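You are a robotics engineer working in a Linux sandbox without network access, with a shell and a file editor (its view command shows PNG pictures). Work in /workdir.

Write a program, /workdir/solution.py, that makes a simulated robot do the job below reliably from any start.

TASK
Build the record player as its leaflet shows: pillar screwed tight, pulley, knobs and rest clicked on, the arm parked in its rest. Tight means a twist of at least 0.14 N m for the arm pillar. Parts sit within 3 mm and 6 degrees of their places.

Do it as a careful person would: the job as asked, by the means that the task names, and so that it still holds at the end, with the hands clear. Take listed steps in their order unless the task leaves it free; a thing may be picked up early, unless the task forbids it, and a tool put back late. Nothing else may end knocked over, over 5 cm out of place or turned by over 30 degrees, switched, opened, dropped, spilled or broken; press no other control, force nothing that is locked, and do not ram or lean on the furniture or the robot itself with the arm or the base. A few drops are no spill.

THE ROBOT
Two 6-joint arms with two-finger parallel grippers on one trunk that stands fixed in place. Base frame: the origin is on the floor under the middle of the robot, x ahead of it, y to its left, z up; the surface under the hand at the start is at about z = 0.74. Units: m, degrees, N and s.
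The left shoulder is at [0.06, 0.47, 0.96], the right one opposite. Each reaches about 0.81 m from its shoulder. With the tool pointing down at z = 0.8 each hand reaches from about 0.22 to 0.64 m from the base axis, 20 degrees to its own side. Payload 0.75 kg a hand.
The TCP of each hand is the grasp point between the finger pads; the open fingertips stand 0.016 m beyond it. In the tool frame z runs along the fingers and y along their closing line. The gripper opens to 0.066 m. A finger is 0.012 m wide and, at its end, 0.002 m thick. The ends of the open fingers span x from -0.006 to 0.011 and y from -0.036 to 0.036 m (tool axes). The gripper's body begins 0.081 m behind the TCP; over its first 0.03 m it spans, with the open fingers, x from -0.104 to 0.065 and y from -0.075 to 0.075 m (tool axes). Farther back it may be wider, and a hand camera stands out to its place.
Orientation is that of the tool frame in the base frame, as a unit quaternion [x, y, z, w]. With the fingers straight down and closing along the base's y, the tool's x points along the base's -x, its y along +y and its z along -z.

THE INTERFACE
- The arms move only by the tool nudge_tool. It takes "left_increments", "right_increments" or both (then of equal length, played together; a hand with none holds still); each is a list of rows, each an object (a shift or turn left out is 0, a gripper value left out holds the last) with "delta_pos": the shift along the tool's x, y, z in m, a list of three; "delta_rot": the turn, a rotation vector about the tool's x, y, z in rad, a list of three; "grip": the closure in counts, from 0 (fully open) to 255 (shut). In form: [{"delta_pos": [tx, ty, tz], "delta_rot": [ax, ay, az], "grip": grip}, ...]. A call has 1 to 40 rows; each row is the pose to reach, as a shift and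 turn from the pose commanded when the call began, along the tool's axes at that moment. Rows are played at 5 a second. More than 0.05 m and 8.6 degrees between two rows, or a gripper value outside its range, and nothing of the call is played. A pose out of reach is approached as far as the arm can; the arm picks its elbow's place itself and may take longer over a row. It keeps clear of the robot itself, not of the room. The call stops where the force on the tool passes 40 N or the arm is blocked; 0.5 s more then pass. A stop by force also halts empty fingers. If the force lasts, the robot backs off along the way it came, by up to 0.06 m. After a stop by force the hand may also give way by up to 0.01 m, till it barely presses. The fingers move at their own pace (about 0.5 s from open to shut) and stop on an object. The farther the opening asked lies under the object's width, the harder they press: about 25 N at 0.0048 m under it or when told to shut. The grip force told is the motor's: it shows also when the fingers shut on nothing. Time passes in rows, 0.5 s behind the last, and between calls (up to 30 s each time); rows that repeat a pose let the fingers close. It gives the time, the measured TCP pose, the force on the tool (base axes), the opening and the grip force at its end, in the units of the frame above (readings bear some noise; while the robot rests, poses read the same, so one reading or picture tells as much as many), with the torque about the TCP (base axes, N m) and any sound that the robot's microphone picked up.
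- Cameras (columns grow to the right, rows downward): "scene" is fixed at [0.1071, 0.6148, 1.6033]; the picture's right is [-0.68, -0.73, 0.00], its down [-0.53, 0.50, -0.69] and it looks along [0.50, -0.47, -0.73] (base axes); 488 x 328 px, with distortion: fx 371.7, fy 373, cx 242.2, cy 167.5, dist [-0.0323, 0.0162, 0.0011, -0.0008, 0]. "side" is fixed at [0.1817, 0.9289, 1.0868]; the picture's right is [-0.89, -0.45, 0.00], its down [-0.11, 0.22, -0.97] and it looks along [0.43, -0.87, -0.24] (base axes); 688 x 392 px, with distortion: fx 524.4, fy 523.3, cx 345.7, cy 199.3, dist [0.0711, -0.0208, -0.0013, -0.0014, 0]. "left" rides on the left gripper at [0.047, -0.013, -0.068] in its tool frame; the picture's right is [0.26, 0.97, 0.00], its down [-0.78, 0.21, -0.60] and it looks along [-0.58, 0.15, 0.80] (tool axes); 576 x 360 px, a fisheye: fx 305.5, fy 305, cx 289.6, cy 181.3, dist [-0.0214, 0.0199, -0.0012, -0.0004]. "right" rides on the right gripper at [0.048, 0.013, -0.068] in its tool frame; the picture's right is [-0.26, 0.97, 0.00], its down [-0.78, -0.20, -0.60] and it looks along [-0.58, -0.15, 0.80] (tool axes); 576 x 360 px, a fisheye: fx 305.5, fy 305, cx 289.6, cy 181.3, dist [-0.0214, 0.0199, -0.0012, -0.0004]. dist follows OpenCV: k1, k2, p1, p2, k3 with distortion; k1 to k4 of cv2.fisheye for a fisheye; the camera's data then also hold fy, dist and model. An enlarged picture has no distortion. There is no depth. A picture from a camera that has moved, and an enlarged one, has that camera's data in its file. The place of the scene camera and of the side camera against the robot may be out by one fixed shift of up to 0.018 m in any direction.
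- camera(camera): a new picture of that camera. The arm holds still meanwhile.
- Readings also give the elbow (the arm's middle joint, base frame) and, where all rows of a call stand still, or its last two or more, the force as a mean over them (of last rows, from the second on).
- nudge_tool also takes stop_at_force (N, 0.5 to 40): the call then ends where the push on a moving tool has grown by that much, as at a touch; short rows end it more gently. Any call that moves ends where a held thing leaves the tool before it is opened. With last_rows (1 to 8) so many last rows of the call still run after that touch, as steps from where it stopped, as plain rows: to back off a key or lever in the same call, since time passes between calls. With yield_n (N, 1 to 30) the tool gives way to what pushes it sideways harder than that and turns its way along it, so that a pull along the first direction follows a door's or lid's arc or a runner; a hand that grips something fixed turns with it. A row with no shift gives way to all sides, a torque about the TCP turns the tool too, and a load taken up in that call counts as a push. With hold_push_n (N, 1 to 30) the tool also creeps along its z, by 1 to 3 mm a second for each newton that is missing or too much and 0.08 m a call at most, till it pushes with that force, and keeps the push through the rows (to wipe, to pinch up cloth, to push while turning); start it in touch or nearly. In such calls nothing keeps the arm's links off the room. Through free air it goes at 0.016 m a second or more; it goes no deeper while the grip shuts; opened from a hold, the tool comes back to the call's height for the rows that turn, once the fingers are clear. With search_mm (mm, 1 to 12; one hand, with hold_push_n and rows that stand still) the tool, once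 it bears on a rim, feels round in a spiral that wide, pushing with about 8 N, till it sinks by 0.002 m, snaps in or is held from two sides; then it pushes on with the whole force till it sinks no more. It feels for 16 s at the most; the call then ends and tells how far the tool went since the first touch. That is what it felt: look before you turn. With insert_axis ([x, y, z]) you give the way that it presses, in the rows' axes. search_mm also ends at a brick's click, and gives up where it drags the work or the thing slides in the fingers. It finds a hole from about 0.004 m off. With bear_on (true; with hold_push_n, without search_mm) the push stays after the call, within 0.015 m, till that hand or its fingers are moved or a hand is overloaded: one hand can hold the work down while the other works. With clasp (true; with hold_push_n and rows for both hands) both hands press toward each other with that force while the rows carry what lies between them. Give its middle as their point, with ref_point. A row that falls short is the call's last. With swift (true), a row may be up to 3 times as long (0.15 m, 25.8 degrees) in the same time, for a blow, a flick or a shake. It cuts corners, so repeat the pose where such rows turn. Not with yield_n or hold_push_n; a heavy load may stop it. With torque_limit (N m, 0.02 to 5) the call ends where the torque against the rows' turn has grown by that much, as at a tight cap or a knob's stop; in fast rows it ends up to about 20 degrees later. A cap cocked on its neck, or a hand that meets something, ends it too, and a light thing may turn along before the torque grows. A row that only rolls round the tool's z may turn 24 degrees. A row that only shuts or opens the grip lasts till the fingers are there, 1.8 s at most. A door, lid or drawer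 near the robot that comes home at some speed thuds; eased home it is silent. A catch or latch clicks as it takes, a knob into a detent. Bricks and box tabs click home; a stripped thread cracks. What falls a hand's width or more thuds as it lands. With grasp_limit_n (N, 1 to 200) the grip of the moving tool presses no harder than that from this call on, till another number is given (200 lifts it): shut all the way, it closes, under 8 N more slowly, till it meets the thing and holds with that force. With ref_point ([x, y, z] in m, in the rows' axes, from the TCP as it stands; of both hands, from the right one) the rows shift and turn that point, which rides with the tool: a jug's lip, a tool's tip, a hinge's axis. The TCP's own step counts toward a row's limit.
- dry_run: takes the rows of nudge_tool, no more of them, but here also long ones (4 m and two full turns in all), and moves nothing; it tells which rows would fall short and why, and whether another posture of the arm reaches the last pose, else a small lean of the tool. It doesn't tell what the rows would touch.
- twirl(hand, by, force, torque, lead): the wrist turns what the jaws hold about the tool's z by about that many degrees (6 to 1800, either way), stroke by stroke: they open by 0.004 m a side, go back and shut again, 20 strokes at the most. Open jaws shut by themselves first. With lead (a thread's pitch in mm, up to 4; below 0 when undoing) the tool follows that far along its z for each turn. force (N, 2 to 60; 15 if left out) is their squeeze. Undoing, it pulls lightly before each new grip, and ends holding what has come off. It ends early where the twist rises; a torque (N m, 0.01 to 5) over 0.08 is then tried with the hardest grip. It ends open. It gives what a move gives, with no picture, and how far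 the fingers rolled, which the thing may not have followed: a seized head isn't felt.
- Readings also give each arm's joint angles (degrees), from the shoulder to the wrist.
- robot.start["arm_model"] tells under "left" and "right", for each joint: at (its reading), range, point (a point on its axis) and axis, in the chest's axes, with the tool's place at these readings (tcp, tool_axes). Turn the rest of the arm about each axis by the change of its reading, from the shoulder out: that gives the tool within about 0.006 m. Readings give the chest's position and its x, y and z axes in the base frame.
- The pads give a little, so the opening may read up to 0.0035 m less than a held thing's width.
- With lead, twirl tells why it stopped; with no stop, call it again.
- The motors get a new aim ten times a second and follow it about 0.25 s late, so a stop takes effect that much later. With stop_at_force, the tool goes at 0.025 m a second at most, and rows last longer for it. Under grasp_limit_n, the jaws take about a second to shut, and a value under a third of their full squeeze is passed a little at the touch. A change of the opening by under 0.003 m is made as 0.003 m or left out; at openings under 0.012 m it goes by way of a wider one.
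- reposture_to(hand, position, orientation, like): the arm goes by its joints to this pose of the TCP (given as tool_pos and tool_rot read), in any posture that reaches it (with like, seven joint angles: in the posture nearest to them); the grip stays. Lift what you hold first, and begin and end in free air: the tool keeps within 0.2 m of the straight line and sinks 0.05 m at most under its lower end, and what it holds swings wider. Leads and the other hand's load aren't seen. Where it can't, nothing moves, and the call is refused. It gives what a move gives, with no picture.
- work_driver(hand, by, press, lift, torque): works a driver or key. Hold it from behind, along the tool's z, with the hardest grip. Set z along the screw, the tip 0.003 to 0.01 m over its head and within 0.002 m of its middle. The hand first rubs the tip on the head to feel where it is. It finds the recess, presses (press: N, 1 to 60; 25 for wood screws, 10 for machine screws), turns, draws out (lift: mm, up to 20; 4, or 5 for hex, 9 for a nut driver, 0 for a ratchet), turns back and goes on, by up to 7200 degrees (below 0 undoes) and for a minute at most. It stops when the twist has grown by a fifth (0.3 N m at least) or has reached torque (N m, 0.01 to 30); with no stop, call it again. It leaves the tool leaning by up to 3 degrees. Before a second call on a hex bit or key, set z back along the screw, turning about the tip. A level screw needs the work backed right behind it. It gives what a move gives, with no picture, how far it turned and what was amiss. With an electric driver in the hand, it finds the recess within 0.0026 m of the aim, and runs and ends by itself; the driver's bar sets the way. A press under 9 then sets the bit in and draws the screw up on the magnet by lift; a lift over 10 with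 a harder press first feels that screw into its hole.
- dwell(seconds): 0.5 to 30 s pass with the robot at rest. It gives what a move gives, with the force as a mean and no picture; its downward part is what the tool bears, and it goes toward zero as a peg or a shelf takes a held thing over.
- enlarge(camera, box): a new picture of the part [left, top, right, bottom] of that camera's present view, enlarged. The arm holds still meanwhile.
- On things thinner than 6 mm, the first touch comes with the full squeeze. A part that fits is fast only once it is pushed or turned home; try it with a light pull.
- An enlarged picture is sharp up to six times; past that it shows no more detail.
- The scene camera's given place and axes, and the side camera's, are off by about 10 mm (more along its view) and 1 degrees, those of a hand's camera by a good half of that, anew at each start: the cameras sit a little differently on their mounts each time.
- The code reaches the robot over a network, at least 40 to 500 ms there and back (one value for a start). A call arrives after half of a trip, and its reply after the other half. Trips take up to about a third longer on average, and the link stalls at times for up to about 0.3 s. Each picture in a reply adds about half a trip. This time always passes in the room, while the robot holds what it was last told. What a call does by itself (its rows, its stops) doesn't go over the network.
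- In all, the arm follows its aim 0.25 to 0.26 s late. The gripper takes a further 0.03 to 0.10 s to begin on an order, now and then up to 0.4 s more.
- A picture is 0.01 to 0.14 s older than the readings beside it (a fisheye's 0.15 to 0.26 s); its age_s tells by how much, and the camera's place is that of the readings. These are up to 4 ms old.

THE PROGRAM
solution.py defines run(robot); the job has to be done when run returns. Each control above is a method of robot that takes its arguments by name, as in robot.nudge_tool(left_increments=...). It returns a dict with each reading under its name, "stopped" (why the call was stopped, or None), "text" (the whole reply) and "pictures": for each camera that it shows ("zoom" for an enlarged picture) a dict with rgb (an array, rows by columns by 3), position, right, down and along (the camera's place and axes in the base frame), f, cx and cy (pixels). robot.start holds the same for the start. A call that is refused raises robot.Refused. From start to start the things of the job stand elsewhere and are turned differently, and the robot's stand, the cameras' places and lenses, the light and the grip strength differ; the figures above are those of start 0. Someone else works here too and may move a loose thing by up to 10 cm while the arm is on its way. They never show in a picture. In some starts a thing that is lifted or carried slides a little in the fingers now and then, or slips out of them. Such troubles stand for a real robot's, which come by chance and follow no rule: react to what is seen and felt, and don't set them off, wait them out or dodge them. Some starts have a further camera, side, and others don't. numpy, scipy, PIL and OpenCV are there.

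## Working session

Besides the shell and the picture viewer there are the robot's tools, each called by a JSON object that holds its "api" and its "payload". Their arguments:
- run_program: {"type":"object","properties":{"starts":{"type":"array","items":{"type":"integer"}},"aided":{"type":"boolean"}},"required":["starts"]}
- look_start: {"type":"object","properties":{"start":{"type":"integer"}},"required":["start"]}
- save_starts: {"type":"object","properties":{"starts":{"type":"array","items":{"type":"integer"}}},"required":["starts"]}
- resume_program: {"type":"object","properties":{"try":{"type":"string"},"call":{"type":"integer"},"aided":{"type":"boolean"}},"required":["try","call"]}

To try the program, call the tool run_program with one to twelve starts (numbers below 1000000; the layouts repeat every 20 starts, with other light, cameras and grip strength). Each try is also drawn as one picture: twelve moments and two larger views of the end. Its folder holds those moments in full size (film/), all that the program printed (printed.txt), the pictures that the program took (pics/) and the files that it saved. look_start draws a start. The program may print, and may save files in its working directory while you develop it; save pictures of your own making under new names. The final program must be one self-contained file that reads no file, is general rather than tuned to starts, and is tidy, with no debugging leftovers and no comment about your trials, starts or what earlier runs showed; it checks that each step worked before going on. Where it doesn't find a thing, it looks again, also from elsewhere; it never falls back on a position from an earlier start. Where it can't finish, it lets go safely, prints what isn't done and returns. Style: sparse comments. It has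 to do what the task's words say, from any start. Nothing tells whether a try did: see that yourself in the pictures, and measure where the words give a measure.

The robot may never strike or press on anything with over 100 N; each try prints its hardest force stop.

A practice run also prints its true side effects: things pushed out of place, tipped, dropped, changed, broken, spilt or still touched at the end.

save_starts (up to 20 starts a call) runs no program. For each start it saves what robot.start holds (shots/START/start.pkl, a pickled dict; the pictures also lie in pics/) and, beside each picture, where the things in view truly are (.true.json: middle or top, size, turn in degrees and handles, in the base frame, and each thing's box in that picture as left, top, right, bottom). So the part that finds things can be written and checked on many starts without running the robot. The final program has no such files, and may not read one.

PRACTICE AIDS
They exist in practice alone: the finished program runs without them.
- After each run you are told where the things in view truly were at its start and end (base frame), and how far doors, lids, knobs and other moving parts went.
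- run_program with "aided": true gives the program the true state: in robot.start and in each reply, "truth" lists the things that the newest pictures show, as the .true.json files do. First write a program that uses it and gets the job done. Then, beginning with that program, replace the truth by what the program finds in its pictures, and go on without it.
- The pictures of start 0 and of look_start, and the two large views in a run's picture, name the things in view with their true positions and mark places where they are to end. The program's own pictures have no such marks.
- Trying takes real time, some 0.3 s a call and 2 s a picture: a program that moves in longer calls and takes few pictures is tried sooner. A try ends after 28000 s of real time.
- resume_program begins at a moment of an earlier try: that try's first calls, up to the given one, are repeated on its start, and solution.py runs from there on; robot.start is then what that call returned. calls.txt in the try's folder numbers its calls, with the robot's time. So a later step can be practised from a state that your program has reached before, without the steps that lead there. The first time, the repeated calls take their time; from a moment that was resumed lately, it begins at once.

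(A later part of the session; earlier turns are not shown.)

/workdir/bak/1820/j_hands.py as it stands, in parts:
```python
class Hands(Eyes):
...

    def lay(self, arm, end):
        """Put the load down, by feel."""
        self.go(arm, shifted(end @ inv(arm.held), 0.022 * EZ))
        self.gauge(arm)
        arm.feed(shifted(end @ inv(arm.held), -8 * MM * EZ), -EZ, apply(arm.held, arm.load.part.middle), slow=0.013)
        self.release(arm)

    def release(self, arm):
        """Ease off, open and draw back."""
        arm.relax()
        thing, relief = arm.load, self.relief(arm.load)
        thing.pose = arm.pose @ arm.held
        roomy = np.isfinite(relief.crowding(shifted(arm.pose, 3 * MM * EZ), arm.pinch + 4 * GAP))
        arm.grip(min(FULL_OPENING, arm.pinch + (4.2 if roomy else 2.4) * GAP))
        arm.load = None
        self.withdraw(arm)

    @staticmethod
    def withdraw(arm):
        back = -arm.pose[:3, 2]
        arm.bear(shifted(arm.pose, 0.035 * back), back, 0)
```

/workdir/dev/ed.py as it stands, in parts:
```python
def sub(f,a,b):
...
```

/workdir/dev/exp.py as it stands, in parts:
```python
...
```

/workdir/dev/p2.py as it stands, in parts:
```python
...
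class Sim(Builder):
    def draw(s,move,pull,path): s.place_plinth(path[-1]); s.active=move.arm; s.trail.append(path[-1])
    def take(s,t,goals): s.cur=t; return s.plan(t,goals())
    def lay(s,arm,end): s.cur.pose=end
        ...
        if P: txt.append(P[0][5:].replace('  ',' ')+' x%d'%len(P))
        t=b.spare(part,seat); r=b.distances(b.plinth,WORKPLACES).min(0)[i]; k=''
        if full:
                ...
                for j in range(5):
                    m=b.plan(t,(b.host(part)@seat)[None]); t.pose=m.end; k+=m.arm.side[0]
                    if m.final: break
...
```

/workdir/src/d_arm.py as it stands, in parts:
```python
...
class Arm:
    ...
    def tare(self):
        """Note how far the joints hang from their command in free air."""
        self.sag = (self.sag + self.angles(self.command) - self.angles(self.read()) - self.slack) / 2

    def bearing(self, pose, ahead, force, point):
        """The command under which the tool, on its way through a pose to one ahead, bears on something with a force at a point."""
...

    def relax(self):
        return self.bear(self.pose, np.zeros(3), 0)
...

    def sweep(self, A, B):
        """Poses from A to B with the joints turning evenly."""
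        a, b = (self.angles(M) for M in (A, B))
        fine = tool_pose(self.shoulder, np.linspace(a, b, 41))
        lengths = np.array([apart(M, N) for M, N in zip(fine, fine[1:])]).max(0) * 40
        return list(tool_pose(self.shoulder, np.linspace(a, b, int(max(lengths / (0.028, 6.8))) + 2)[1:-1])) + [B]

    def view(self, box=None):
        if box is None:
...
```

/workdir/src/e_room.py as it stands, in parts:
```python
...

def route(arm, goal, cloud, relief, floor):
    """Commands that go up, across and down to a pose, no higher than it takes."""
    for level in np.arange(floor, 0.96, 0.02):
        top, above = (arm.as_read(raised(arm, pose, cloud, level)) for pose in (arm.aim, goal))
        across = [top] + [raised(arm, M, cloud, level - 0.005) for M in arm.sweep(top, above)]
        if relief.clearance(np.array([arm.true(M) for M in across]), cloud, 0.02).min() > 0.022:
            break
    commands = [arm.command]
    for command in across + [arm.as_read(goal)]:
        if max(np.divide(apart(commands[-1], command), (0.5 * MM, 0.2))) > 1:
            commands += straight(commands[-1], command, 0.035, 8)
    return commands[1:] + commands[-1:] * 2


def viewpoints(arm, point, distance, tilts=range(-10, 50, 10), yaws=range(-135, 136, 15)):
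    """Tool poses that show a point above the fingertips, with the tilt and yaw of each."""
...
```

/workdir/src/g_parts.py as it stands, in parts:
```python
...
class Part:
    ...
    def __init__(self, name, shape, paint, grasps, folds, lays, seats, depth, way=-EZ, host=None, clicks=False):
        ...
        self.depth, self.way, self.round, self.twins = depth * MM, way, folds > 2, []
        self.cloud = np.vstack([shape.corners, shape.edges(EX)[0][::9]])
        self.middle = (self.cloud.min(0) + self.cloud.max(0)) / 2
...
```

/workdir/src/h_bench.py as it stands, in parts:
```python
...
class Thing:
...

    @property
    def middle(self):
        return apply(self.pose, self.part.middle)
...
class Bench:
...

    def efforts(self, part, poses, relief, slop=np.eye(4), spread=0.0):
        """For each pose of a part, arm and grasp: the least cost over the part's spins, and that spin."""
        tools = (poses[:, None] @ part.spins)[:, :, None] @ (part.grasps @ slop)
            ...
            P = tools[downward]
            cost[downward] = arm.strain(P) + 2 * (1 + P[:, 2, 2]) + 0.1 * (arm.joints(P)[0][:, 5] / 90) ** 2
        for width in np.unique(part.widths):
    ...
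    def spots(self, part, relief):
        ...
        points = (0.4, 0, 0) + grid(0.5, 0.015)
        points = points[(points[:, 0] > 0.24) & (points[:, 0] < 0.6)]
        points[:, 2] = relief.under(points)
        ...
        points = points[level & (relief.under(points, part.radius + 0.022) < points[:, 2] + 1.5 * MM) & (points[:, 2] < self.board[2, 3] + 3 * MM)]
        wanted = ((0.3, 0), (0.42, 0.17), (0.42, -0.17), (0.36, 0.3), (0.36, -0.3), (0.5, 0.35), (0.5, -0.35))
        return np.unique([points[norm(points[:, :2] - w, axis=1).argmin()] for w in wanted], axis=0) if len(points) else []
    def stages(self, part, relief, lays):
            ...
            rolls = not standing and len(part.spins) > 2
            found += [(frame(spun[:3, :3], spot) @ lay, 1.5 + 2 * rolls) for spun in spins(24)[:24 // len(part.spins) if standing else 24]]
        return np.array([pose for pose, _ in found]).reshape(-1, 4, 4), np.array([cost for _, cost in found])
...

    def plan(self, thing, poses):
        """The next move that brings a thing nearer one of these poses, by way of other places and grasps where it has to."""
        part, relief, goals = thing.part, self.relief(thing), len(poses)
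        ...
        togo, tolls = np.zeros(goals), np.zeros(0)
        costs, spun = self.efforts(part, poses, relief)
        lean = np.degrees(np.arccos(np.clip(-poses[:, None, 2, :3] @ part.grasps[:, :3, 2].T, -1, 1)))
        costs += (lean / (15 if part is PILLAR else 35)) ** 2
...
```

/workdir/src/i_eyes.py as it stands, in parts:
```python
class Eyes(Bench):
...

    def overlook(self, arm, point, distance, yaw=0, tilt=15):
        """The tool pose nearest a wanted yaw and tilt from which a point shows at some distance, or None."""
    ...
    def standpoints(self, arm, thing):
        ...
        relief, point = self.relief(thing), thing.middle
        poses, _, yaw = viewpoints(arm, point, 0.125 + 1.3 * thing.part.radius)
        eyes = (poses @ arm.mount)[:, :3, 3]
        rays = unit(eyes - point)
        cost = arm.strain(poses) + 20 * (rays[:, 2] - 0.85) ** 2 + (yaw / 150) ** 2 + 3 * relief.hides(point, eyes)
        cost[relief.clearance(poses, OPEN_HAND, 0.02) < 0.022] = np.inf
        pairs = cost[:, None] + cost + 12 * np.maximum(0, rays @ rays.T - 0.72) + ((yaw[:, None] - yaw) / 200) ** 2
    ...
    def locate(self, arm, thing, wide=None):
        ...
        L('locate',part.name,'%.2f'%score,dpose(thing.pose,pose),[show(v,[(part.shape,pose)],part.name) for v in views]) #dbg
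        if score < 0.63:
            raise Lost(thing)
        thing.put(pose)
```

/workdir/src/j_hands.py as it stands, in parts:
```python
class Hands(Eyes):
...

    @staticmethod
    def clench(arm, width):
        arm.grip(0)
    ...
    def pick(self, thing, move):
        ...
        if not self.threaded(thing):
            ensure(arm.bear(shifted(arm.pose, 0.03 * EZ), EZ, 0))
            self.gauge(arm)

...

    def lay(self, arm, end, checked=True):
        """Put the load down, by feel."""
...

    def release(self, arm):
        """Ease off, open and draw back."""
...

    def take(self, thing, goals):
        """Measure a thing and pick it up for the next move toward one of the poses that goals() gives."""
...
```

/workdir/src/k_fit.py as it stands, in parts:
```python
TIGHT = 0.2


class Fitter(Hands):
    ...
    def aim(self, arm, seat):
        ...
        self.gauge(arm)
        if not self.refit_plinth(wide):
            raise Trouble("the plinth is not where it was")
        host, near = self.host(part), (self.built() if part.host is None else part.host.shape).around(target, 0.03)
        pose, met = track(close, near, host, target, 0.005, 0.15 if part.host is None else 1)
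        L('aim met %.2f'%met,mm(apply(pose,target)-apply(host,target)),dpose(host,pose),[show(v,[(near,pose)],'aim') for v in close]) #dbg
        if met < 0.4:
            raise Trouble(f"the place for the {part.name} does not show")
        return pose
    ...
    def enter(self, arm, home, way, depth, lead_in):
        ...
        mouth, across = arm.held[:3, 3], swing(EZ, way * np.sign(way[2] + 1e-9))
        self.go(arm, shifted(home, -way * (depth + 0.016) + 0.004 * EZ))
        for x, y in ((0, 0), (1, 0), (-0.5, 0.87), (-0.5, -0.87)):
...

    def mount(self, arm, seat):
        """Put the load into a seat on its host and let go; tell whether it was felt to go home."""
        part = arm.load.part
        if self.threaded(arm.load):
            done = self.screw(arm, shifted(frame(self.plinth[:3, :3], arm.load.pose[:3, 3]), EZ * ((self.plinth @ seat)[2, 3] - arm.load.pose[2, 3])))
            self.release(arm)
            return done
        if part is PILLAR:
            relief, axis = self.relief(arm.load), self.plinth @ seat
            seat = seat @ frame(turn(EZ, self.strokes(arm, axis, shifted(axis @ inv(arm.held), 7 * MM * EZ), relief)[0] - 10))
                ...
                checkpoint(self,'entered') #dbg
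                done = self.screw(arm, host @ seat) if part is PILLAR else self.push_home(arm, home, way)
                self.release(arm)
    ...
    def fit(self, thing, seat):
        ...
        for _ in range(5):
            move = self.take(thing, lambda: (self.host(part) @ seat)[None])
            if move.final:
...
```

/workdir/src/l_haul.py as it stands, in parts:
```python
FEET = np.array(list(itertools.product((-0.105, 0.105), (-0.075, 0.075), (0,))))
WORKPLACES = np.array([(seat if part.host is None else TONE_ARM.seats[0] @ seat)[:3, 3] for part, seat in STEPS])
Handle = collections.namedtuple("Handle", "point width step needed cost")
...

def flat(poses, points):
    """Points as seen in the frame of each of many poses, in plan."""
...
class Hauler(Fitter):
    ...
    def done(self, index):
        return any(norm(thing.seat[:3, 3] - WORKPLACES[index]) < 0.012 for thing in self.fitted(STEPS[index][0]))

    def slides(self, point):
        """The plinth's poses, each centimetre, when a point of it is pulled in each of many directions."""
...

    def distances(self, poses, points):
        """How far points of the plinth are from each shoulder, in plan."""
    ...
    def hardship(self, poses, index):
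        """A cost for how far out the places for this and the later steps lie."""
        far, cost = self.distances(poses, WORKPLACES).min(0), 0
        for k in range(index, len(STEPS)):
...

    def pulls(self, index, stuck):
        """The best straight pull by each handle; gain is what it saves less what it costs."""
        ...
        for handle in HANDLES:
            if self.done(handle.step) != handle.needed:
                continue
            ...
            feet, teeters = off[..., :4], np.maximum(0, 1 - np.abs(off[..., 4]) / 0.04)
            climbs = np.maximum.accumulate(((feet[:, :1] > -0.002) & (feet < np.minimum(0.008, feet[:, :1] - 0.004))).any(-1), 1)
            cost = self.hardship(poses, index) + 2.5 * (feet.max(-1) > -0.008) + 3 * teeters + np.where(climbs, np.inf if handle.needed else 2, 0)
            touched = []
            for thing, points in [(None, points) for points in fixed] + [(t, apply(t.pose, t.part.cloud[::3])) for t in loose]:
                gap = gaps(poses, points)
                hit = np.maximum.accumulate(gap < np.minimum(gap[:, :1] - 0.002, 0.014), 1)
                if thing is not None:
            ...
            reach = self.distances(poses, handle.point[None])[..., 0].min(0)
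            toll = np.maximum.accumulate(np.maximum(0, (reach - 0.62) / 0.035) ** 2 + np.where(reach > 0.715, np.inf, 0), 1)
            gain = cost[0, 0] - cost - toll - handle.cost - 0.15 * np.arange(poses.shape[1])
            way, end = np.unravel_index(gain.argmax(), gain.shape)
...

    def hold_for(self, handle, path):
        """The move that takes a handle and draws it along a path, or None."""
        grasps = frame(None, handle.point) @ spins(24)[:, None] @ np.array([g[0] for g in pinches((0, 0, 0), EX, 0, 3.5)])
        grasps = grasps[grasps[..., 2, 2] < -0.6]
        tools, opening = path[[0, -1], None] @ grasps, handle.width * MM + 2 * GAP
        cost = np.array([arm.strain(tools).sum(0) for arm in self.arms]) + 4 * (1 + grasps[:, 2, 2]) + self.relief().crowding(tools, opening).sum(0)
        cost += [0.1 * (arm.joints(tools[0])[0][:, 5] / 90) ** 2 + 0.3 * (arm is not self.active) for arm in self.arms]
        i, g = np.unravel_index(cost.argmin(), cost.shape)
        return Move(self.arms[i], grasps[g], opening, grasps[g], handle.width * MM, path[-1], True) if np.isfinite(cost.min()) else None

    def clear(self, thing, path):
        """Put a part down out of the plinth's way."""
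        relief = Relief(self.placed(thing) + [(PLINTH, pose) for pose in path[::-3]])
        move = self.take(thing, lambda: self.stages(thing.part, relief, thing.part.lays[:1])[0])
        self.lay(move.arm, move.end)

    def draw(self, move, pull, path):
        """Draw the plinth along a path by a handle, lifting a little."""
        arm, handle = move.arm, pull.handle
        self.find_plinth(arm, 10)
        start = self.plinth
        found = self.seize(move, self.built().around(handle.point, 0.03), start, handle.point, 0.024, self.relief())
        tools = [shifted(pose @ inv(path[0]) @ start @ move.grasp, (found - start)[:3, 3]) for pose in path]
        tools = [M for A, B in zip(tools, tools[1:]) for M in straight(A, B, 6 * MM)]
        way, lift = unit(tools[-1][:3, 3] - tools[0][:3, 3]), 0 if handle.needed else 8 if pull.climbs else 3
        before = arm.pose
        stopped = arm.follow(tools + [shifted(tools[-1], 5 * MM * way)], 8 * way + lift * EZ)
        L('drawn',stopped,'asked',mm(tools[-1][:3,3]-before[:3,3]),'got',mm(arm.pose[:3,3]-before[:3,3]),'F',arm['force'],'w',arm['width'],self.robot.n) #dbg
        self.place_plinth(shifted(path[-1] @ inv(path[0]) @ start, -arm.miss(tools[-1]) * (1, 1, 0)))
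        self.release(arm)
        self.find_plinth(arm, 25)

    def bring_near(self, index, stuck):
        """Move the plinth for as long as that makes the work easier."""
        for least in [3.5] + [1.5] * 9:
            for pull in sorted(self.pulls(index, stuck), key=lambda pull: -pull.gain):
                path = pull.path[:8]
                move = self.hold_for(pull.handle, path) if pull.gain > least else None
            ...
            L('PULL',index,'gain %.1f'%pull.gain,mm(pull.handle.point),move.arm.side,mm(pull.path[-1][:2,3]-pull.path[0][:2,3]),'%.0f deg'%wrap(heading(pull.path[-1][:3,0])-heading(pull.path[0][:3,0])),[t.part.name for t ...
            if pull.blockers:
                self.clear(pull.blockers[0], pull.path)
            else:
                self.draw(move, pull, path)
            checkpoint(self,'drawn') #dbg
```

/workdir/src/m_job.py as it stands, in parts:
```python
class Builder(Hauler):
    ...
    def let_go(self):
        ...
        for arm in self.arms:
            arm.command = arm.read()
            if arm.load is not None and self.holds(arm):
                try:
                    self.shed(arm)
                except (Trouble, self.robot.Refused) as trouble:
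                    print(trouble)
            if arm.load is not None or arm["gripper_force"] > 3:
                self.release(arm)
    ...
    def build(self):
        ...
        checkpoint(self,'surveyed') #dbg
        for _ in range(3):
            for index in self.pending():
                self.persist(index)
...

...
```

```bash
cd /workdir && python mont.py 3 0.62 runs/021_start72/film/0{0,2,3}_*.png; grep -E "^find plinth|^plinth \[" runs/021_start72/log.txt | sed -n 3,9p | cut -c1-120
```

```text
find plinth met 0.26 [ 62.8 -22.4   1.2] [ -3.5  -1.  175.8] 2
find plinth met 0.80 [  9.6 -12.8  10.5] [ 2.  -3.3 -3.5] 3
plinth [ 666.4 -134.5  792. ] [ 0.1  1.4 -5. ] board [538.2 -66.8 750. ] [  0.   0. -96.] [array([ 0.8,  0. , -0. , -3.4
find plinth met 0.85 [-0.1 -0.2  0.3] [-0.1  0.  -0. ] 14
find plinth met 0.85 [ 37.5 -15.4   1.7] [ 0.  -0.4  6.6] 16
find plinth met 0.85 [ 0.2 -0.   0.1] [0.1 0.  0.1] 17
find plinth met 0.86 [ 40.2 -24.8   0.7] [-0.  -0.  -0.7] 19
```

View /workdir/pics/m.png

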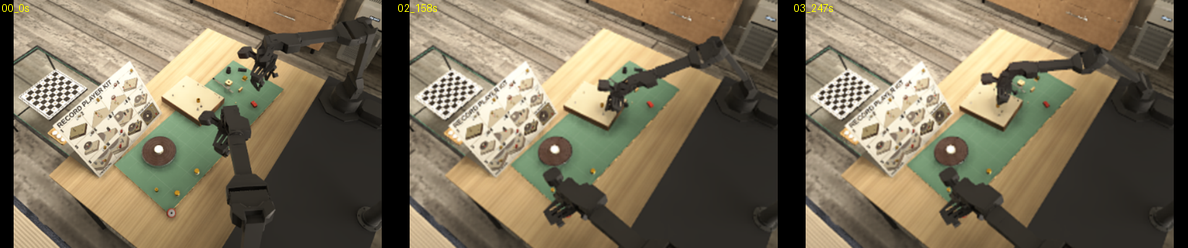

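```bash
cd /workdir && cat > /tmp/e4.py <<'E'
exec(open('/workdir/dev/ed.py').read())
# travel with friction allowed for
cut('d_arm.py',"    def bearing(self","    def relax(self",'''    def bearing(self, q, lead, force, point):
        """The command under which the joints, leading their friction by so much, are at q with a point of the tool bearing on something."""
        load = np.degrees(jacobian(self.shoulder, q, point)[:3].T @ force / STIFFNESS)
        return tool_pose(self.shoulder, q + self.sag + lead + load)

    def bear(self, pose, way, force, point=TIP, stir=0.0):
        """Push along a way from a pose; with stir, feel round in circles of that width meanwhile."""
        def command(d):
            q, onward = (self.angles(self.as_read(shifted(pose, d * stir + k * (way + d)))) for k in (0, 3 * MM))
            return self.bearing(q, 0.8 * backlash(q) * np.tanh((onward - q) / 0.1), (way + 0.4 * d) * force, point)

        across = swing(EZ, way if way[2] > 0 else -way)
        commands = straight(self.command, command(np.zeros(3)), 0.005, 3)
        commands += [command(across @ (np.cos(t), np.sin(t), 0) * min(t / 9, (18 - t) / 4, 1)) for t in (range(1, 19) if stir else ())]
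        return self.play(commands + commands[-1:])

    def follow(self, poses, force=(0, 0, 0), point=TIP, **options):
        """Go along a path of near poses, bearing on something with a force."""
        commands, lead, last = [self.command], self.slack, self.angles(self.read())
        for q in self.angles(np.array([self.as_read(pose) for pose in poses])):
            lead, last = np.clip(lead + 8 * (q - last), -0.8 * backlash(q), 0.8 * backlash(q)), q
            commands += straight(commands[-1], self.bearing(q, lead, force, point), 0.045, 8.4)
        return self.play(commands[1:] + commands[-1:] * 2, **options)

''')
cut('d_arm.py',"    @property\n    def aim(","    @property\n    def mount","")
cut('d_arm.py',"    def sweep(self","    def view(self",'''    def sweep(self, A, B):
        """Poses between A and B with the joints turning evenly."""
        a, b = (self.angles(self.as_read(M)) + self.offsets for M in (A, B))
        fine = tool_pose(self.shoulder, np.linspace(a, b, 41))
        lengths = np.array([apart(M, N) for M, N in zip(fine, fine[1:])]).max(0) * 40
        return list(tool_pose(self.shoulder, np.linspace(a, b, int(max(lengths / (0.028, 6.8))) + 2)))

''')
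sub('d_arm.py',"        self.sag = (self.sag + self.angles(self.command) - self.angles(self.read()) - self.slack) / 2","        self.sag = (self.sag + self.angles(self.command) - self.angles(self.read()) - self.slack).clip(-3, 3) / 2")
cut('e_room.py',"def route(","def viewpoints(",'''def route(arm, goal, cloud, relief, floor):
    """Poses that go up, across and down to a goal, no higher than it takes."""
    for level in np.arange(floor, 0.96, 0.02):
        across = [raised(arm, M, cloud, level) for M in arm.sweep(*(raised(arm, pose, cloud, level) for pose in (arm.pose, goal)))]
        if relief.clearance(np.array(across), cloud, 0.02).min() > 0.022:
            break
    poses = [arm.pose]
    for pose in across + [goal]:
        if max(np.divide(apart(poses[-1], pose), (0.5 * MM, 0.2))) > 1:
            poses += straight(poses[-1], pose, 0.035, 7.5)
    return poses[1:] or [goal]


''')
cut('i_eyes.py',"        for _ in range(3):\n            ensure(arm.play(route","    def overlook",'''        for _ in range(3):
            ensure(arm.follow(route(arm, pose, arm.cloud(), self.relief(arm.load), 0.865 if arm.load is None else 0.805), grip=opening))
            L('     feed go',dpose(pose,arm.pose),arm.sag) #dbg
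            if max(np.divide(apart(arm.pose, pose), (0.02, 4))) < 1:
                return arm.tare()
            L('  resync',dpose(pose,arm.pose)) #dbg
            arm.command, arm.slack = arm.read(), np.zeros(6)
        raise Trouble("the arm does not get where it is sent")

''')
# standpoints and acceptance
sub('i_eyes.py','''        poses, _, yaw = viewpoints(arm, point, 0.125 + 1.3 * thing.part.radius)
''','''        poses, _, yaw = (np.concatenate(x) for x in zip(*[viewpoints(arm, point, d + 1.3 * thing.part.radius) for d in (0.125, 0.2)]))
''')
sub('i_eyes.py',"+ 3 * relief.hides(point, eyes)\n","+ 3 * relief.hides(point, eyes) + 25 * norm(eyes - point, axis=1)\n")
sub('i_eyes.py','''        if score < 0.63:
''','''        if score < (0.52 if norm(apply(pose, part.middle) - thing.middle) < 6 * MM and part.turned(pose, thing.pose) < 15 else 0.63):
''')
# planner
sub('h_bench.py',"points = points[(points[:, 0] > 0.24) & (points[:, 0] < 0.6)]","points = points[(points[:, 0] > 0.29 + part.radius) & (points[:, 0] < 0.62)]")
sub('h_bench.py',"wanted = ((0.3, 0), (0.42, 0.17), (0.42, -0.17), (0.36, 0.3), (0.36, -0.3), (0.5, 0.35), (0.5, -0.35))","wanted = [(0.33, 0), (0.47, 0)] + [(x, side * y) for side in (1, -1) for x, y in ((0.45, 0.15), (0.4, 0.3), (0.52, 0.33))]")
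sub('h_bench.py',"@ lay, 1.5 + 2 * rolls)","@ lay, 1.5 + 2 * rolls + 0.7 * (spot[2] < TABLE + 0.004))")
sub('h_bench.py','''    def efforts(self, part, poses, relief, slop=np.eye(4), spread=0.0):
        """For each pose of a part, arm and grasp: the least cost over the part's spins, and that spin."""''','''    def efforts(self, part, poses, relief, slop=np.eye(4), spread=0.0, run_up=(0, 0, 0)):
        """For each pose of a part, arm and grasp: the least cost over the part's spins, and that spin."""''')
sub('h_bench.py',"cost[downward] = arm.strain(P) + 2 *","cost[downward] = np.maximum(arm.strain(P), arm.strain(frame(None, run_up) @ P)) + 2 *")
sub('h_bench.py','''    def plan(self, thing, poses):
        """The next move that brings a thing nearer one of these poses,''','''    def plan(self, thing, poses, run_up=(0, 0, 0)):
        """The next move that brings a thing nearer one of these poses,''')
sub('h_bench.py',"costs, spun = self.efforts(part, poses, relief)\n        lean","costs, spun = self.efforts(part, poses, relief, run_up=run_up)\n        lean")
cut('j_hands.py',"    def take(self",None,'''    def take(self, thing, plan):
        """Measure a thing and pick it up for the move that plan() then gives."""
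        arm = self.nearest_arm(thing.middle)
        self.locate(arm, thing)
        move = plan()
        if move.arm is not arm:
            self.locate(move.arm, thing)
            move = plan()
        self.pick(thing, move)
        return move
''')
sub('j_hands.py',"""            ensure(arm.bear(shifted(arm.pose, 0.03 * EZ), EZ, 0))
""","""            ensure(arm.bear(shifted(arm.pose, 0.03 * EZ), EZ, 5 * (part is PLATTER)))
            arm.tare()
""")
cut('j_hands.py',"    def lay(self","    def release(self",'''    def lay(self, arm, end):
        """Put the load down, by feel."""
        self.go(arm, shifted(end @ inv(arm.held), 0.022 * EZ))
        self.gauge(arm)
        self.lower(arm, end)

    def lower(self, arm, end):
        arm.feed(shifted(end @ inv(arm.held), -8 * MM * EZ), -EZ, apply(arm.held, arm.load.part.middle), slow=0.013)
        self.release(arm)

    def shed(self, arm):
        """Put the load down on a free place, lying as it lay; failing that, on what is below it."""
        thing, relief = arm.load, self.relief(arm.load)
        lay = thing.part.lying(thing.pose[:3, :3])
        ends = np.array([frame(spun[:3, :3], spot) @ lay for spot in self.spots(thing.part, relief) for spun in spins(24)] + [thing.pose])
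        tools = frame(None, 2 * MM * EZ) @ ends @ inv(arm.held)
        cost = arm.strain(tools) + relief.crowding(tools, arm.pinch + 2 * GAP) + 2 * norm(tools[:, :3, 3] - arm.pose[:3, 3], axis=1)
        try:
            self.go(arm, shifted(tools[np.r_[cost[:-1], 99].argmin()], 0.02 * EZ))
        except Trouble as trouble:
            print(trouble)
        self.lower(arm, shifted(arm.pose @ arm.held, -relief.clearance(arm.pose, arm.cloud()) * EZ))

''')
sub('k_fit.py',"self.take(thing, lambda: (self.host(part) @ seat)[None])","self.take(thing, lambda: self.plan(thing, (self.host(part) @ seat)[None], self.host(part)[:3, :3] @ part.run_up))")
sub('g_parts.py',"        self.cloud = np.vstack([shape.corners","        self.run_up = -way * (self.depth + 0.014)\n        self.cloud = np.vstack([shape.corners")
sub('k_fit.py',"self.go(arm, shifted(home, -way * (depth + 0.016) + 0.004 * EZ))","self.go(arm, shifted(home, -way * (depth + 0.014)))")
sub('k_fit.py','''        if not self.refit_plinth(wide):
            raise Trouble("the plinth is not where it was")
''','''        plain = self.refit_plinth(wide)
''')
sub('k_fit.py',"        if met < 0.4:\n","        if met < (0.45 if plain else 0.6):\n")
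sub('k_fit.py',"TIGHT = 0.2\n","TIGHT, THREAD = 0.2, 7.8 * MM\n")
cut('k_fit.py',"    @staticmethod\n    def wind(","    def mount(",'''    def screw(self, arm, axis, height):
        """Turn the pillar down its stud from a height, stroke by stroke, till the twist rises; tell whether it did."""
        relief, stops, spun = self.relief(arm.load), 0, heading((inv(axis) @ arm.pose @ arm.held)[:3, 0])

        def tool(spun, height):
            return axis @ frame(turn(EZ, spun), max(height, 0) * EZ) @ inv(arm.held)

        while height > -3 * LEAD:
            back, forward = self.strokes(arm, axis, tool(spun, height), relief)
            L('  stroke h',mm(height),back,forward,dpose(tool(spun,height),arm.pose),'T',arm['torque'],'F',arm['force'],'w',arm['width'],arm.heard,self.robot.n) #dbg
            if forward >= 30:
                fast = (height - 1.2 * MM) / LEAD * 360
                turns = np.arange(0, min(forward, fast) + 1, 8.0) if fast > 30 else np.arange(0, forward + 1, 4.0)
                path = [tool(spun - a, height - a / 360 * LEAD) for a in turns[1:]]
                stopped = arm.follow(path, -2 * axis[:3, 2], arm.held[:3, 3], torque_limit=TIGHT)
                turned = turns[-1] if not stopped else (spun + 10 - heading((inv(axis) @ arm.pose @ arm.held)[:3, 0])) % 360 - 10
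                spun, height, stops = spun - turned, height - turned / 360 * LEAD, bool(stopped) * (1 + stops * (turned < 12))
                L('   stop',stopped,'by %.1f'%turned,'h',mm(height),'T',arm['torque']) if stopped else 0 #dbg
                if stops == 2 or not self.holds(arm):
                    return self.holds(arm)
                if stopped:
                    arm.relax()
            elif back >= 30:
                arm.relax()
                arm.grip(arm.pinch + 4 * GAP)
                ensure(arm.follow([tool(spun + a, height) for a in np.linspace(0, back, back // 8 + 2)[1:]]))
                spun += back
                for _ in range(4):
                    if norm(arm.miss(tool(spun, height))) > MM:
                        ensure(arm.correct(tool(spun, height)))
                self.clench(arm, arm.pinch)
            else:
                break
        return False

''')
cut('k_fit.py',"        if self.threaded(arm.load):","        if part is PILLAR:\n            relief",'''        if self.threaded(arm.load):
            height = (inv(self.plinth @ seat) @ arm.load.pose)[2, 3]
            done = self.screw(arm, frame(self.plinth[:3, :3], arm.load.pose[:3, 3] - height * self.plinth[:3, 2]), height)
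            self.release(arm)
            return done
''')
sub('k_fit.py',"self.screw(arm, host @ seat) if","self.screw(arm, host @ seat, THREAD) if")
# hauling
cut('l_haul.py',"WORKPLACES =","def flat(",'''SEATS = np.array([seat if part.host is None else part.host.seats[0] @ seat for part, seat in STEPS])
WORKPLACES = np.array([[seat[:3, 3], seat[:3, 3] + part.run_up + (part.host is not None) * part.middle] for seat, (part, _) in zip(SEATS, STEPS)])
Handle = collections.namedtuple("Handle", "point width folds step fitted cost")
HANDLES = [Handle(np.array(point) * MM, width * MM, *rest) for point, width, *rest in (
    ((*BEARING, 8), 16.4, 24, 4, False, 0), ((*IDLER_PIN, 8), 6, 24, 1, False, 0.6), ((*KNOB_SHAFTS[0], 5), 6, 24, 2, False, 0.8),
    ((*KNOB_SHAFTS[1], 5), 6, 24, 3, False, 0.8), ((*STUD, 5), 8, 24, 5, False, 0.6), ((*PEG, 4.5), 5.1, 4, 6, False, 1.5), ((*BEARING, 30), 38.2, 24, 4, True, 0.6))]
Pull = collections.namedtuple("Pull", "gain handle path blockers climbs")


''')
sub('l_haul.py',"thing.seat[:3, 3] - WORKPLACES[index]","thing.seat[:3, 3] - SEATS[index, :3, 3]")
sub('l_haul.py',"far, cost = self.distances(poses, WORKPLACES).min(0), 0","far, cost = np.maximum(*(self.distances(poses, WORKPLACES[:, k]) for k in (0, 1))).min(0), 0")
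sub('l_haul.py',"if self.done(handle.step) != handle.needed:","if self.done(handle.step) != handle.fitted:")
cut('l_haul.py',"            climbs = np.maximum.accumulate(","            touched = []",'''            hanging = np.maximum.accumulate(feet, 1) > 0.004
            climbing = (hanging & (feet < np.minimum(0.022, np.maximum.accumulate(feet, 1) - 0.003)))
            climbs, lifts = np.maximum.accumulate(climbing.any(-1), 1), hanging[0, 0].any() and unit(FEET[hanging[0, 0]].sum(0)) @ handle.point > 0.045
            cost = self.hardship(poses, index) + 2.5 * (feet.max(-1) > -0.008) + 3 * teeters + np.where(climbs, 2 if lifts and not handle.fitted else np.inf, 0)
''')
sub('l_haul.py',"gap[:, :1] - 0.002, 0.014)","gap[:, :1] - 0.002, 0.02)")
cut('l_haul.py',"    def hold_for(","    def bring_near(",'''    def hold_for(self, handle, path):
        """The move that takes a handle and draws it along a path, with a finger behind it if that can be; or None."""
        grasps = frame(None, handle.point) @ spins(handle.folds)[:, None] @ np.array([g[0] for g in pinches((0, 0, 0), EX, 0, 2.5)])
        grasps = grasps[grasps[..., 2, 2] < -0.6]
        tools, opening = path[[0, -1], None] @ grasps, handle.width + 2 * GAP
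        way = unit(apply(path[-1], handle.point) - apply(path[0], handle.point))
        cost = np.array([arm.strain(tools).sum(0) + 0.1 * (arm.joints(tools[0])[0][:, 5] / 90) ** 2 for arm in self.arms])
        cost += 4 * (1 + grasps[:, 2, 2]) + 4 * (1 - (tools[0, :, :3, 1] @ way) ** 2) + self.relief().crowding(tools[0], opening)
        i, g = np.unravel_index(cost.argmin(), cost.shape)
        return Move(self.arms[i], grasps[g], opening, grasps[g], handle.width, path[-1], True) if np.isfinite(cost.min()) else None

    def clear(self, thing, path):
        """Put a part down out of the plinth's way."""
        relief = Relief(self.placed(thing) + [(PLINTH, pose) for pose in path[::-3]])
        move = self.take(thing, lambda: self.plan(thing, self.stages(thing.part, relief, thing.part.lays[:1])[0]))
        self.lay(move.arm, move.end)

    def draw(self, move, pull, path):
        """Draw the plinth along a path by a handle; where feet hang over the board's edge, lift them onto it."""
        arm, point, start = move.arm, pull.handle.point, self.plinth
        found = self.seize(move, self.built().around(point, 0.03), start, point, 0.024, self.relief())
        tools = [shifted(pose @ move.grasp, (found - start)[:3, 3] + 6 * MM * EZ * pull.climbs) for pose in path]
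        way, before = unit(tools[-1][:3, 3] - tools[0][:3, 3]), arm.pose
        if pull.climbs:
            arm.bear(tools[0], EZ, 7)
            L('lifted',mm(arm.pose[:3,3]-before[:3,3]),'F',arm['force'],'w',arm['width']) #dbg
        stopped = arm.follow(tools[1:], 4 * way + 7 * EZ if pull.climbs else 8 * way)
        L('drawn',stopped,'asked',mm(tools[-1][:3,3]-before[:3,3]),'got',mm(arm.pose[:3,3]-before[:3,3]),'skew %.0f tilt %.0f'%(np.degrees(np.arccos(abs(before[:3,1]@way))),angle(before[:3,2],-EZ)),'F',arm['force'],'w',arm['width'],self.robot.n) #dbg
        self.place_plinth(shifted(path[-1], -arm.miss(tools[-1]) * (1, 1, 0)))
        if pull.climbs and not stopped:
            arm.bear(shifted(arm.pose, (before[2, 3] - arm.pose[2, 3]) * EZ), -EZ, 0)
        self.release(arm)
        self.find_plinth(arm, 25)
        L('moved',dpose(start,self.plinth)) #dbg
        return apart(start, self.plinth)[0] > 0.25 * apart(start, path[-1])[0]

''')
cut('l_haul.py',"            if pull.blockers:\n","            checkpoint(self,'drawn')",'''            if pull.blockers:
                self.clear(pull.blockers[0], pull.path)
            elif not self.draw(move, pull, path):
                raise Trouble("the plinth does not follow")
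''')
cut('m_job.py',"            if arm.load is not None and self.holds(arm):","            if arm.load is not None or",'''            if arm.load is not None and self.holds(arm):
                self.shed(arm)
''')
sub('m_job.py',"arm.command = arm.read()","arm.command, arm.slack = arm.read(), np.zeros(6)")
E
python /tmp/e4.py; sed -i 's/def take(s,t,goals): s.cur=t; return s.plan(t,goals())/def take(s,t,plan): s.cur=t; return plan()/; s/s.trail.append(path\[-1\])/return True/; s/r=b.distances(b.plinth,WORKPLACES).min(0)\[i\]/r=b.distances(b.plinth,WORKPLACES[:,1]).min(0)[i]/; s/m=b.plan(t,(b.host(part)@seat)\[None\])/m=b.plan(t,(b.host(part)@seat)[None],b.host(part)[:3,:3]@part.run_up)/; s/txt.append(P\[0\]\[5:\].replace(.  .,. .)+. x%d.%len(P))/txt.append("<"+" ".join(re.sub(r"\\[ *([-0-9]+)\\S* +([-0-9]+)[^]]*\\]",r"\\1,\\2",p[12:].split(" ",1)[1]).replace(" deg []","").replace("right","r").replace("left","l")+";" for p in P)+">")/; 1a import re' dev/p2.py; (python dev/p2.py 0 1 2 5 7 11 full > /tmp/a.txt 2>&1 &  python dev/p2.py 12 15 17 18 19 full > /tmp/b.txt 2>&1; wait); cat /tmp/a.txt /tmp/b.txt | sed -E 's/ +/ /g; s/\[ /[/g; s/ \]/]/g; s/gain //g; s/\.[0-9]?//g'
```

```text
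0 <30,-75 l -113,51 19 ; -39,5 l -59,30 7 ;> 59l 61l 52l 45l 56l 56r 49r 56r 58r 42rl | moved [-115 56] rel [-69 -124] 5s
1 62lr 61lr <-39,5 r -55,85 14 ; -39,5 r -21,18 3 ;> 61l 53l 62l 50r 55rrr 50!! 46r 48r | moved [-57 74] rel [-63 -123] 8s
2 <80,-22 r -108,6 5 ; -39,5 r -130,0 -1 ; -39,5 r -60,0 -0 ;> 54r 52lr 61ll 54l 52l 40rr 47rr 40r 37r 50r | moved [-199 5] rel [14 -213] 7s
5 <-39,5 l -145,-38 1 ; -39,5 l -79,-1 -3 ;> 53l 50l 46l 57l 55l 55rl 62rr 55rl 50rr 61r | moved [-137 -19] rel [6 -210] 10s
7 <80,55 r -91,-42 -12 ; -39,5 r -48,-11 -2 ;> 60lll 59lr 64l 56l 59l 46r 52rr 46r 43r 52rr | moved [-106 -39] rel [41 -97] 9s
11 <-39,5 l 0,49 1 ;> 52l 55l 42l <80,55 l -36,29 -5 ;> 46l 48l <-39,5 l -8,38 3 ;> 56ll 50ll 56rl 60rl 45rl | moved [-44 118] rel [-118 -79] 8s
12 <-104,-75 r -45,-18 -3 ;> 61lr 62lr 52lr 63lr 62lr 74!! 70rr 74r 78!! 67!! | moved [-45 -18] rel [76 92] 13s
15 <30,-75 l -255,-17 -12 deg ['idler wheel'] ; 30,-75 l -255,-17 -12 ; 30,-75 l -193,-51 -0 ; 80,55 r -41,-29 -17 ;> 58l 60l 47l 54l 57l 57r 54rr 57r 59r 53r | moved [-172 -50] rel [31 -118] 8s
17 <-39,5 r -19,-30 6 ;> 60lr 61lr 53lr 67lr 62!! 75!! 73!! 75r 77!! 71!! | moved [-20 -31] rel [120 109] 11s
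18 65l <-39,5 r -43,12 8 deg ['pillar'] ; -39,5 r -43,12 8 ;> 61l 52l 51l 61l <80,55 r -8,-9 -4 ;> 56lrr 50rrr 56r 61r 45rr | moved [-51 3] rel [44 -77] 10s
19 59lr 58lr <-39,5 r -30,46 8 ;> 60l 53l 59l 47rr 52rrr 47r 44r 50r | moved [-30 46] rel [22 -111] 9s
```

```bash
cd /workdir && python - <<'E'
exec(open('/workdir/dev/exp.py').read())
fs=sorted(glob.glob('runs/021_start72/ck_*.pkl'),key=lambda f:int(f.split('_')[-1][:-4]))
for f in fs[:5]:
    j=load(f); P=apply(inv(j.board)@j.plinth,np.vstack([FEET,[[0.08,-0.022,0]]]))
    print(f[-10:],mm(j.plinth[:3,3]),'%.1f'%heading(j.plinth[:3,0]),'tilt %.1f'%angle(j.plinth[:3,2],EZ),mm(P[:,1]-0.165),mm(P[:,0]),mm(j.distances(j.plinth,np.array([[0.08,-0.022,0]]))[1]))
print([ (t['name'],t['size']) for t in layout(12) if 'plinth' in t['name'] or 'board' in t['name']])
E
```

```text
/ck_51.pkl [ 666.4 -134.5  792. ] -5.0 tilt 1.4 [-134.4 -136.8   75.5   73.1   49.6] [132.2 -17.8 128.8 -21.2  76.2] [749.7]
/ck_70.pkl [ 620.6 -125.6  793.1] 3.6 tilt 1.0 [-168.1 -193.1   38.9   13.9    5.4] [142.9  -5.  107.9 -40.   59.8] [720.6]
/ck_90.pkl [ 620.3 -124.1  793.1] 3.6 tilt 1.0 [-168.6 -193.6   38.4   13.4    5. ] [141.4  -6.5 106.4 -41.5  58.3] [721.]
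ck_109.pkl [ 619.7 -123.6  793.2] 3.5 tilt 1.0 [-169.5 -194.2   37.6   12.9    4.2] [140.8  -7.2 106.2 -41.7  58. ] [720.5]
ck_128.pkl [ 619.7 -122.6  793.5] 3.3 tilt 1.0 [-170.  -194.    37.3   13.2    4.1] [139.4  -8.6 105.7 -42.3  57.4] [720.7]
[('player plinth', [0.25, 0.19, 0.059]), ('green work board', [0.86, 0.33, 0.029])]
```

```bash
cd /workdir && cat > /tmp/e5.py <<'E'
exec(open('/workdir/dev/ed.py').read())
cut('l_haul.py',"Handle = coll","Pull =",'''Handle = collections.namedtuple("Handle", "point width folds step fitted cost")
HANDLES = [Handle(np.array(point) * MM, width * MM, *rest) for point, width, *rest in (
    ((*BEARING, 1), 16.4, 24, 4, False, 0), ((*IDLER_PIN, 2), 6, 24, 1, False, 0.6), ((*KNOB_SHAFTS[0], 0), 6, 24, 2, False, 0.8),
    ((*KNOB_SHAFTS[1], 0), 6, 24, 3, False, 0.8), ((*STUD, 0), 8, 24, 5, False, 0.6), ((*PEG, 0), 5.1, 4, 6, False, 2.5), ((*BEARING, 26), 38.2, 24, 4, True, 0.6))]
''')
sub('l_haul.py',"np.minimum(0.022, np.max","np.minimum(0.015, np.max")
cut('l_haul.py',"        grasps = frame(None, handle.point) @","        tools, opening =",'''        grasps = spins(handle.folds)[:, None] @ np.array([g[0] for g in pinches((0, 0, 0), EX, 0, 4)])
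        grasps = grasps[grasps[..., 2, 2] < -0.6]
        grasps[:, :3, 3] += handle.point + np.outer(2 * MM - lowest(grasps, finger_cloud(0)), EZ)
''')
sub('l_haul.py',"+ self.relief().crowding(tools[0], opening)","+ self.relief().crowding(frame(None, MM * EZ) @ tools[0], opening)")
sub('l_haul.py',"np.where(reach > 0.715, np.inf, 0)","np.where(reach > 0.725, np.inf, 0)")
sub('l_haul.py',"gain = cost[0, 0] - cost - toll - handle.cost - 0.15 * np.arange(poses.shape[1])","gain = cost[0, 0] - cost - toll - handle.cost - 0.15 * np.arange(poses.shape[1])")
E
python /tmp/e5.py;  (python dev/p2.py 12 2 > /tmp/a.txt 2>&1 &  python dev/p2.py 17 > /tmp/b.txt 2>&1; wait); cat /tmp/a.txt /tmp/b.txt | sed -E 's/ +/ /g; s/\[ /[/g; s/ \]/]/g; s/gain //g; s/\.[0-9]?//g'
```

```text
12 <-104,-75 r -53,-12 -6 ; 80,-22 r -192,144 28 climbs; -39,5 r -153,-34 10 ; -39,5 r -86,-19 5 ;> 46 48 37 48 47 <-39,5 r -38,-9 2 ;> 56 52 56 60 48 | moved [-279 -9] rel [91 -141] 2s
2 <-39,5 r -209,2 -4 ; -39,5 r -139,1 -3 ; -39,5 r -69,1 -2 ;> 52 50 61 54 51 40 47 40 36 50 | moved [-210 3] rel [16 -224] 1s
17 <-39,5 r -19,-30 6 ;> 60 61 53 67 62 75 73 75 77 71 | moved [-20 -31] rel [120 109] 1s
```

```bash
cd /workdir && cat > /tmp/e6.py <<'E'
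exec(open('/workdir/dev/ed.py').read())
cut('l_haul.py',"    def slides(self","    def distances(",'''    @staticmethod
    def slides(start, point):
        """The plinth's poses, each centimetre, when a point of it is pulled in each of many directions."""
        ways = 0.01 * spins(24)[:, :3, 0]
        poses = [np.tile(start, (len(ways), 1, 1))]
        for _ in range(26):
            across = np.cross(EZ, poses[-1][:, :3, :3] @ (point * (1, 1, 0)))
            turned = 1.3 * (across * ways).sum(1) / (0.129 ** 2 + 1.69 * (across ** 2).sum(1))
            pose = poses[-1].copy()
            pose[:, :3, :3] = spin(2, np.degrees(turned)) @ pose[:, :3, :3]
            pose[:, :3, 3] += ways - turned[:, None] * across
            poses.append(pose)
        return np.stack(poses, 1)

''')
cut('l_haul.py',"    def pulls(self","    def hold_for(",'''    def footing(self, poses, handle):
        """Along paths of the plinth: a cost for standing over the board's edge, and whether feet have had to climb it."""
        places = np.vstack([FEET, np.zeros(3)]) @ np.swapaxes(poses[..., :3, :3], -1, -2) + poses[..., None, :3, 3]
        off = (np.abs(apply(inv(self.board), places)[..., :2]) - (0.43, 0.165)).max(-1)
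        feet, farthest = off[..., :4], np.maximum.accumulate(off[..., :4], 1)
        climbs = np.maximum.accumulate(((farthest > 0.008) & (feet < np.minimum(0.014, farthest - 0.003))).any(-1), 1)
        lifts = not handle.fitted and unit(FEET[feet[0, 0] > 0.008].sum(0)) @ handle.point > 0.045
        teeters = np.maximum(0, 1 - np.abs(off[..., 4]) / 0.04)
        return 2.5 * (feet.max(-1) > -0.008) + 3 * teeters + np.where(climbs, 2 if lifts else np.inf, 0), climbs

    def pulls(self, start, index, stuck):
        """The best straight pull by each handle in each direction; gain is what it saves less what it costs."""
        loose = [thing for thing in self.loose() if np.abs(flat(self.plinth, thing.middle[None]) / (0.125, 0.095)).max() > 1]
        edges = [(0.205, y, 0) for y in np.arange(-0.6, 0.6, 0.03)] + [apply(self.board, (x, 0.195, 0)) for x in np.arange(-0.51, -0.08, 0.03)]
        fixed = [apply(self.board, solid.corners[::2]) for solid in BOARD.solids[1:]] + [np.array(edges)]
        obstacles = [(None, points) for points in fixed] + [(thing, apply(thing.pose, thing.part.cloud[::7])) for thing in loose]
        for handle in HANDLES:
            if self.done(handle.step) != handle.fitted:
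                continue
            poses, touched = self.slides(start, handle.point), {}
            cost, climbs = self.footing(poses, handle)
            cost += self.hardship(poses, index)
            for thing, points in obstacles:
                gap = norm(np.maximum(np.abs(flat(poses, points)) - (0.125, 0.095), 0), axis=-1).min(-1)
                hit = touched[thing] = np.maximum.accumulate(gap < np.minimum(gap[:, :1] - 0.002, 0.018), 1)
                crowds = 0 if thing is None else np.maximum(0, 1 - gap / 0.035) * (40 if thing in stuck else 2)
                cost += np.where(hit, np.inf if thing is None or thing in stuck else 5, crowds)
            reach = self.distances(poses, handle.point[None])[..., 0].min(0)
            toll = np.maximum.accumulate(np.maximum(0, (reach - 0.62) / 0.04) ** 2 + np.where(reach > 0.72, np.inf, 0), 1)
            gain = cost[0, 0] - cost - toll - handle.cost - 0.15 * np.arange(poses.shape[1])
            for way, end in enumerate(gain[:, 2:].argmax(1) + 2):
                yield Pull(gain[way, end], handle, poses[way, :end + 1], [thing for thing in loose if touched[thing][way, end]], climbs[way, min(end, 7)])

    def best_pulls(self, index, stuck):
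        """Pulls, the best first; where one is not enough, each counts with the best that can follow it."""
        pulls = sorted(self.pulls(self.plinth, index, stuck), key=lambda pull: -pull.gain)[:40]
        if pulls and self.hardship(pulls[0].path[-1] if pulls[0].gain > 0 else self.plinth, index) > 14:
            pulls = [pull._replace(gain=pull.gain + 0.8 * max(0, *(after.gain for after in self.pulls(pull.path[-1], index, stuck))))
                     for pull in pulls if pull.gain > -12]
        return sorted(pulls, key=lambda pull: -pull.gain)[:12]

''')
sub('l_haul.py',"sorted(self.pulls(index, stuck), key=lambda pull: -pull.gain):","self.best_pulls(index, stuck):")
E
python /tmp/e6.py;  (python dev/p2.py 12 2 0 1 3 4 5 6 7 8 > /tmp/a.txt 2>&1 &  python dev/p2.py 17 9 10 11 13 14 15 16 18 19 > /tmp/b.txt 2>&1; wait); cat /tmp/a.txt /tmp/b.txt | sed -E 's/ +/ /g; s/\[ /[/g; s/ \]/]/g; s/gain //g; s/\.[0-9]?//g'
```

```text
12 <-104,-75 r -53,-12 -6 ; 80,-22 r -192,144 28 climbs; -39,5 r -153,-34 10 ; -39,5 r -86,-19 5 ;> 46 48 37 48 47 <-39,5 r -38,-9 2 ;> 56 52 56 60 48 | moved [-279 -9] rel [91 -141] 4s
2 <-39,5 r -219,2 -4 ; -39,5 r -149,2 -3 ; -39,5 r -79,1 -2 ;> 52 50 61 54 51 40 47 40 36 50 | moved [-210 3] rel [16 -224] 1s
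0 <30,-75 l -113,51 19 ; -39,5 l -59,30 7 ;> 59 61 52 45 56 56 49 56 58 42 | moved [-115 56] rel [-69 -124] 1s
1 62 61 <-39,5 r -55,85 14 ; -39,5 r -21,18 3 ;> 61 53 62 50 55 50 46 48 | moved [-57 74] rel [-63 -123] 1s
3 <30,-75 r -87,-8 -6 deg ['knob'] ; 30,-75 r -87,-8 -6 ;> 62 64 52 52 62 57 51 57 61 47 | moved [-68 -6] rel [6 -97] 1s
4 <30,-75 l -100,-36 22 ; -39,5 r -46,-14 4 ;> 62 63 60 51 59 48 46 48 50 46 | moved [-99 -34] rel [39 -117] 1s
5 <-39,5 l -145,-38 1 ; -39,5 l -79,-1 -3 ;> 53 50 46 57 55 55 62 55 50 61 | moved [-137 -19] rel [6 -210] 1s
6 40 39 45 54 44 51 55 51 48 59 | moved [0 0] rel [-9 -124] 0s
7 <80,55 r -91,-42 -12 ; -39,5 r 0,-44 -8 ;> 61 60 <-39,5 r -64,57 9 ;> 63 55 59 47 53 47 44 51 | moved [-107 -28] rel [30 -98] 1s
8 <-39,5 r -79,71 -9 ; -39,5 r -34,19 -2 ;> 48 46 46 51 51 57 58 57 53 52 | moved [-85 64] rel [-1 -213] 1s
17 <-39,5 r -19,-30 6 ;> 60 61 53 67 62 75 73 75 77 71 | moved [-20 -31] rel [120 109] 11s
9 48 46 53 60 52 58 62 58 55 62 | moved [0 0] rel [3 -120] 0s
10 <-71,46 l -39,-44 3 ;> 58 60 50 51 60 57 51 57 61 46 | moved [-39 -45] rel [46 -73] 0s
11 <-39,5 l 0,49 1 ;> 52 55 42 <80,55 r -36,29 -5 ;> 46 48 <-39,5 l -8,38 3 ;> 56 50 56 60 45 | moved [-44 118] rel [-118 -79] 1s
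13 <80,55 r -187,-63 -8 ; -39,5 r -125,33 -0 ; -39,5 r -57,15 -0 ;> 58 56 59 48 58 49 49 49 44 43 | moved [-190 10] rel [-18 -209] 1s
14 <-39,5 r -174,45 -2 ; -39,5 r -104,56 -5 ; -39,5 r -48,12 -0 ;> 49 47 45 50 52 56 58 56 53 52 | moved [-177 63] rel [7 -206] 1s
15 <30,-75 l -255,-17 -12 deg ['idler wheel'] ; 30,-75 l -255,-17 -12 ; 30,-75 l -197,-11 -8 ; 80,55 l -41,-31 -17 ;> 57 60 47 52 57 57 55 57 59 53 | moved [-173 -38] rel [19 -118] 1s
16 <30,-75 l 5,77 -23 ; 80,55 l -49,-79 -21 ; -39,5 l -25,-42 -1 ;> 57 60 47 51 57 56 54 56 57 52 | moved [-48 -38] rel [38 -82] 1s
18 65 <-39,5 r -43,12 8 deg ['pillar'] ; -39,5 r -43,12 8 ;> 61 52 51 61 <80,55 r -8,-9 -4 ;> 56 50 56 61 45 | moved [-51 3] rel [44 -77] 2s
19 59 58 <-39,5 r -30,46 8 ;> 60 53 59 47 52 47 44 50 | moved [-30 46] rel [22 -111] 0s
```

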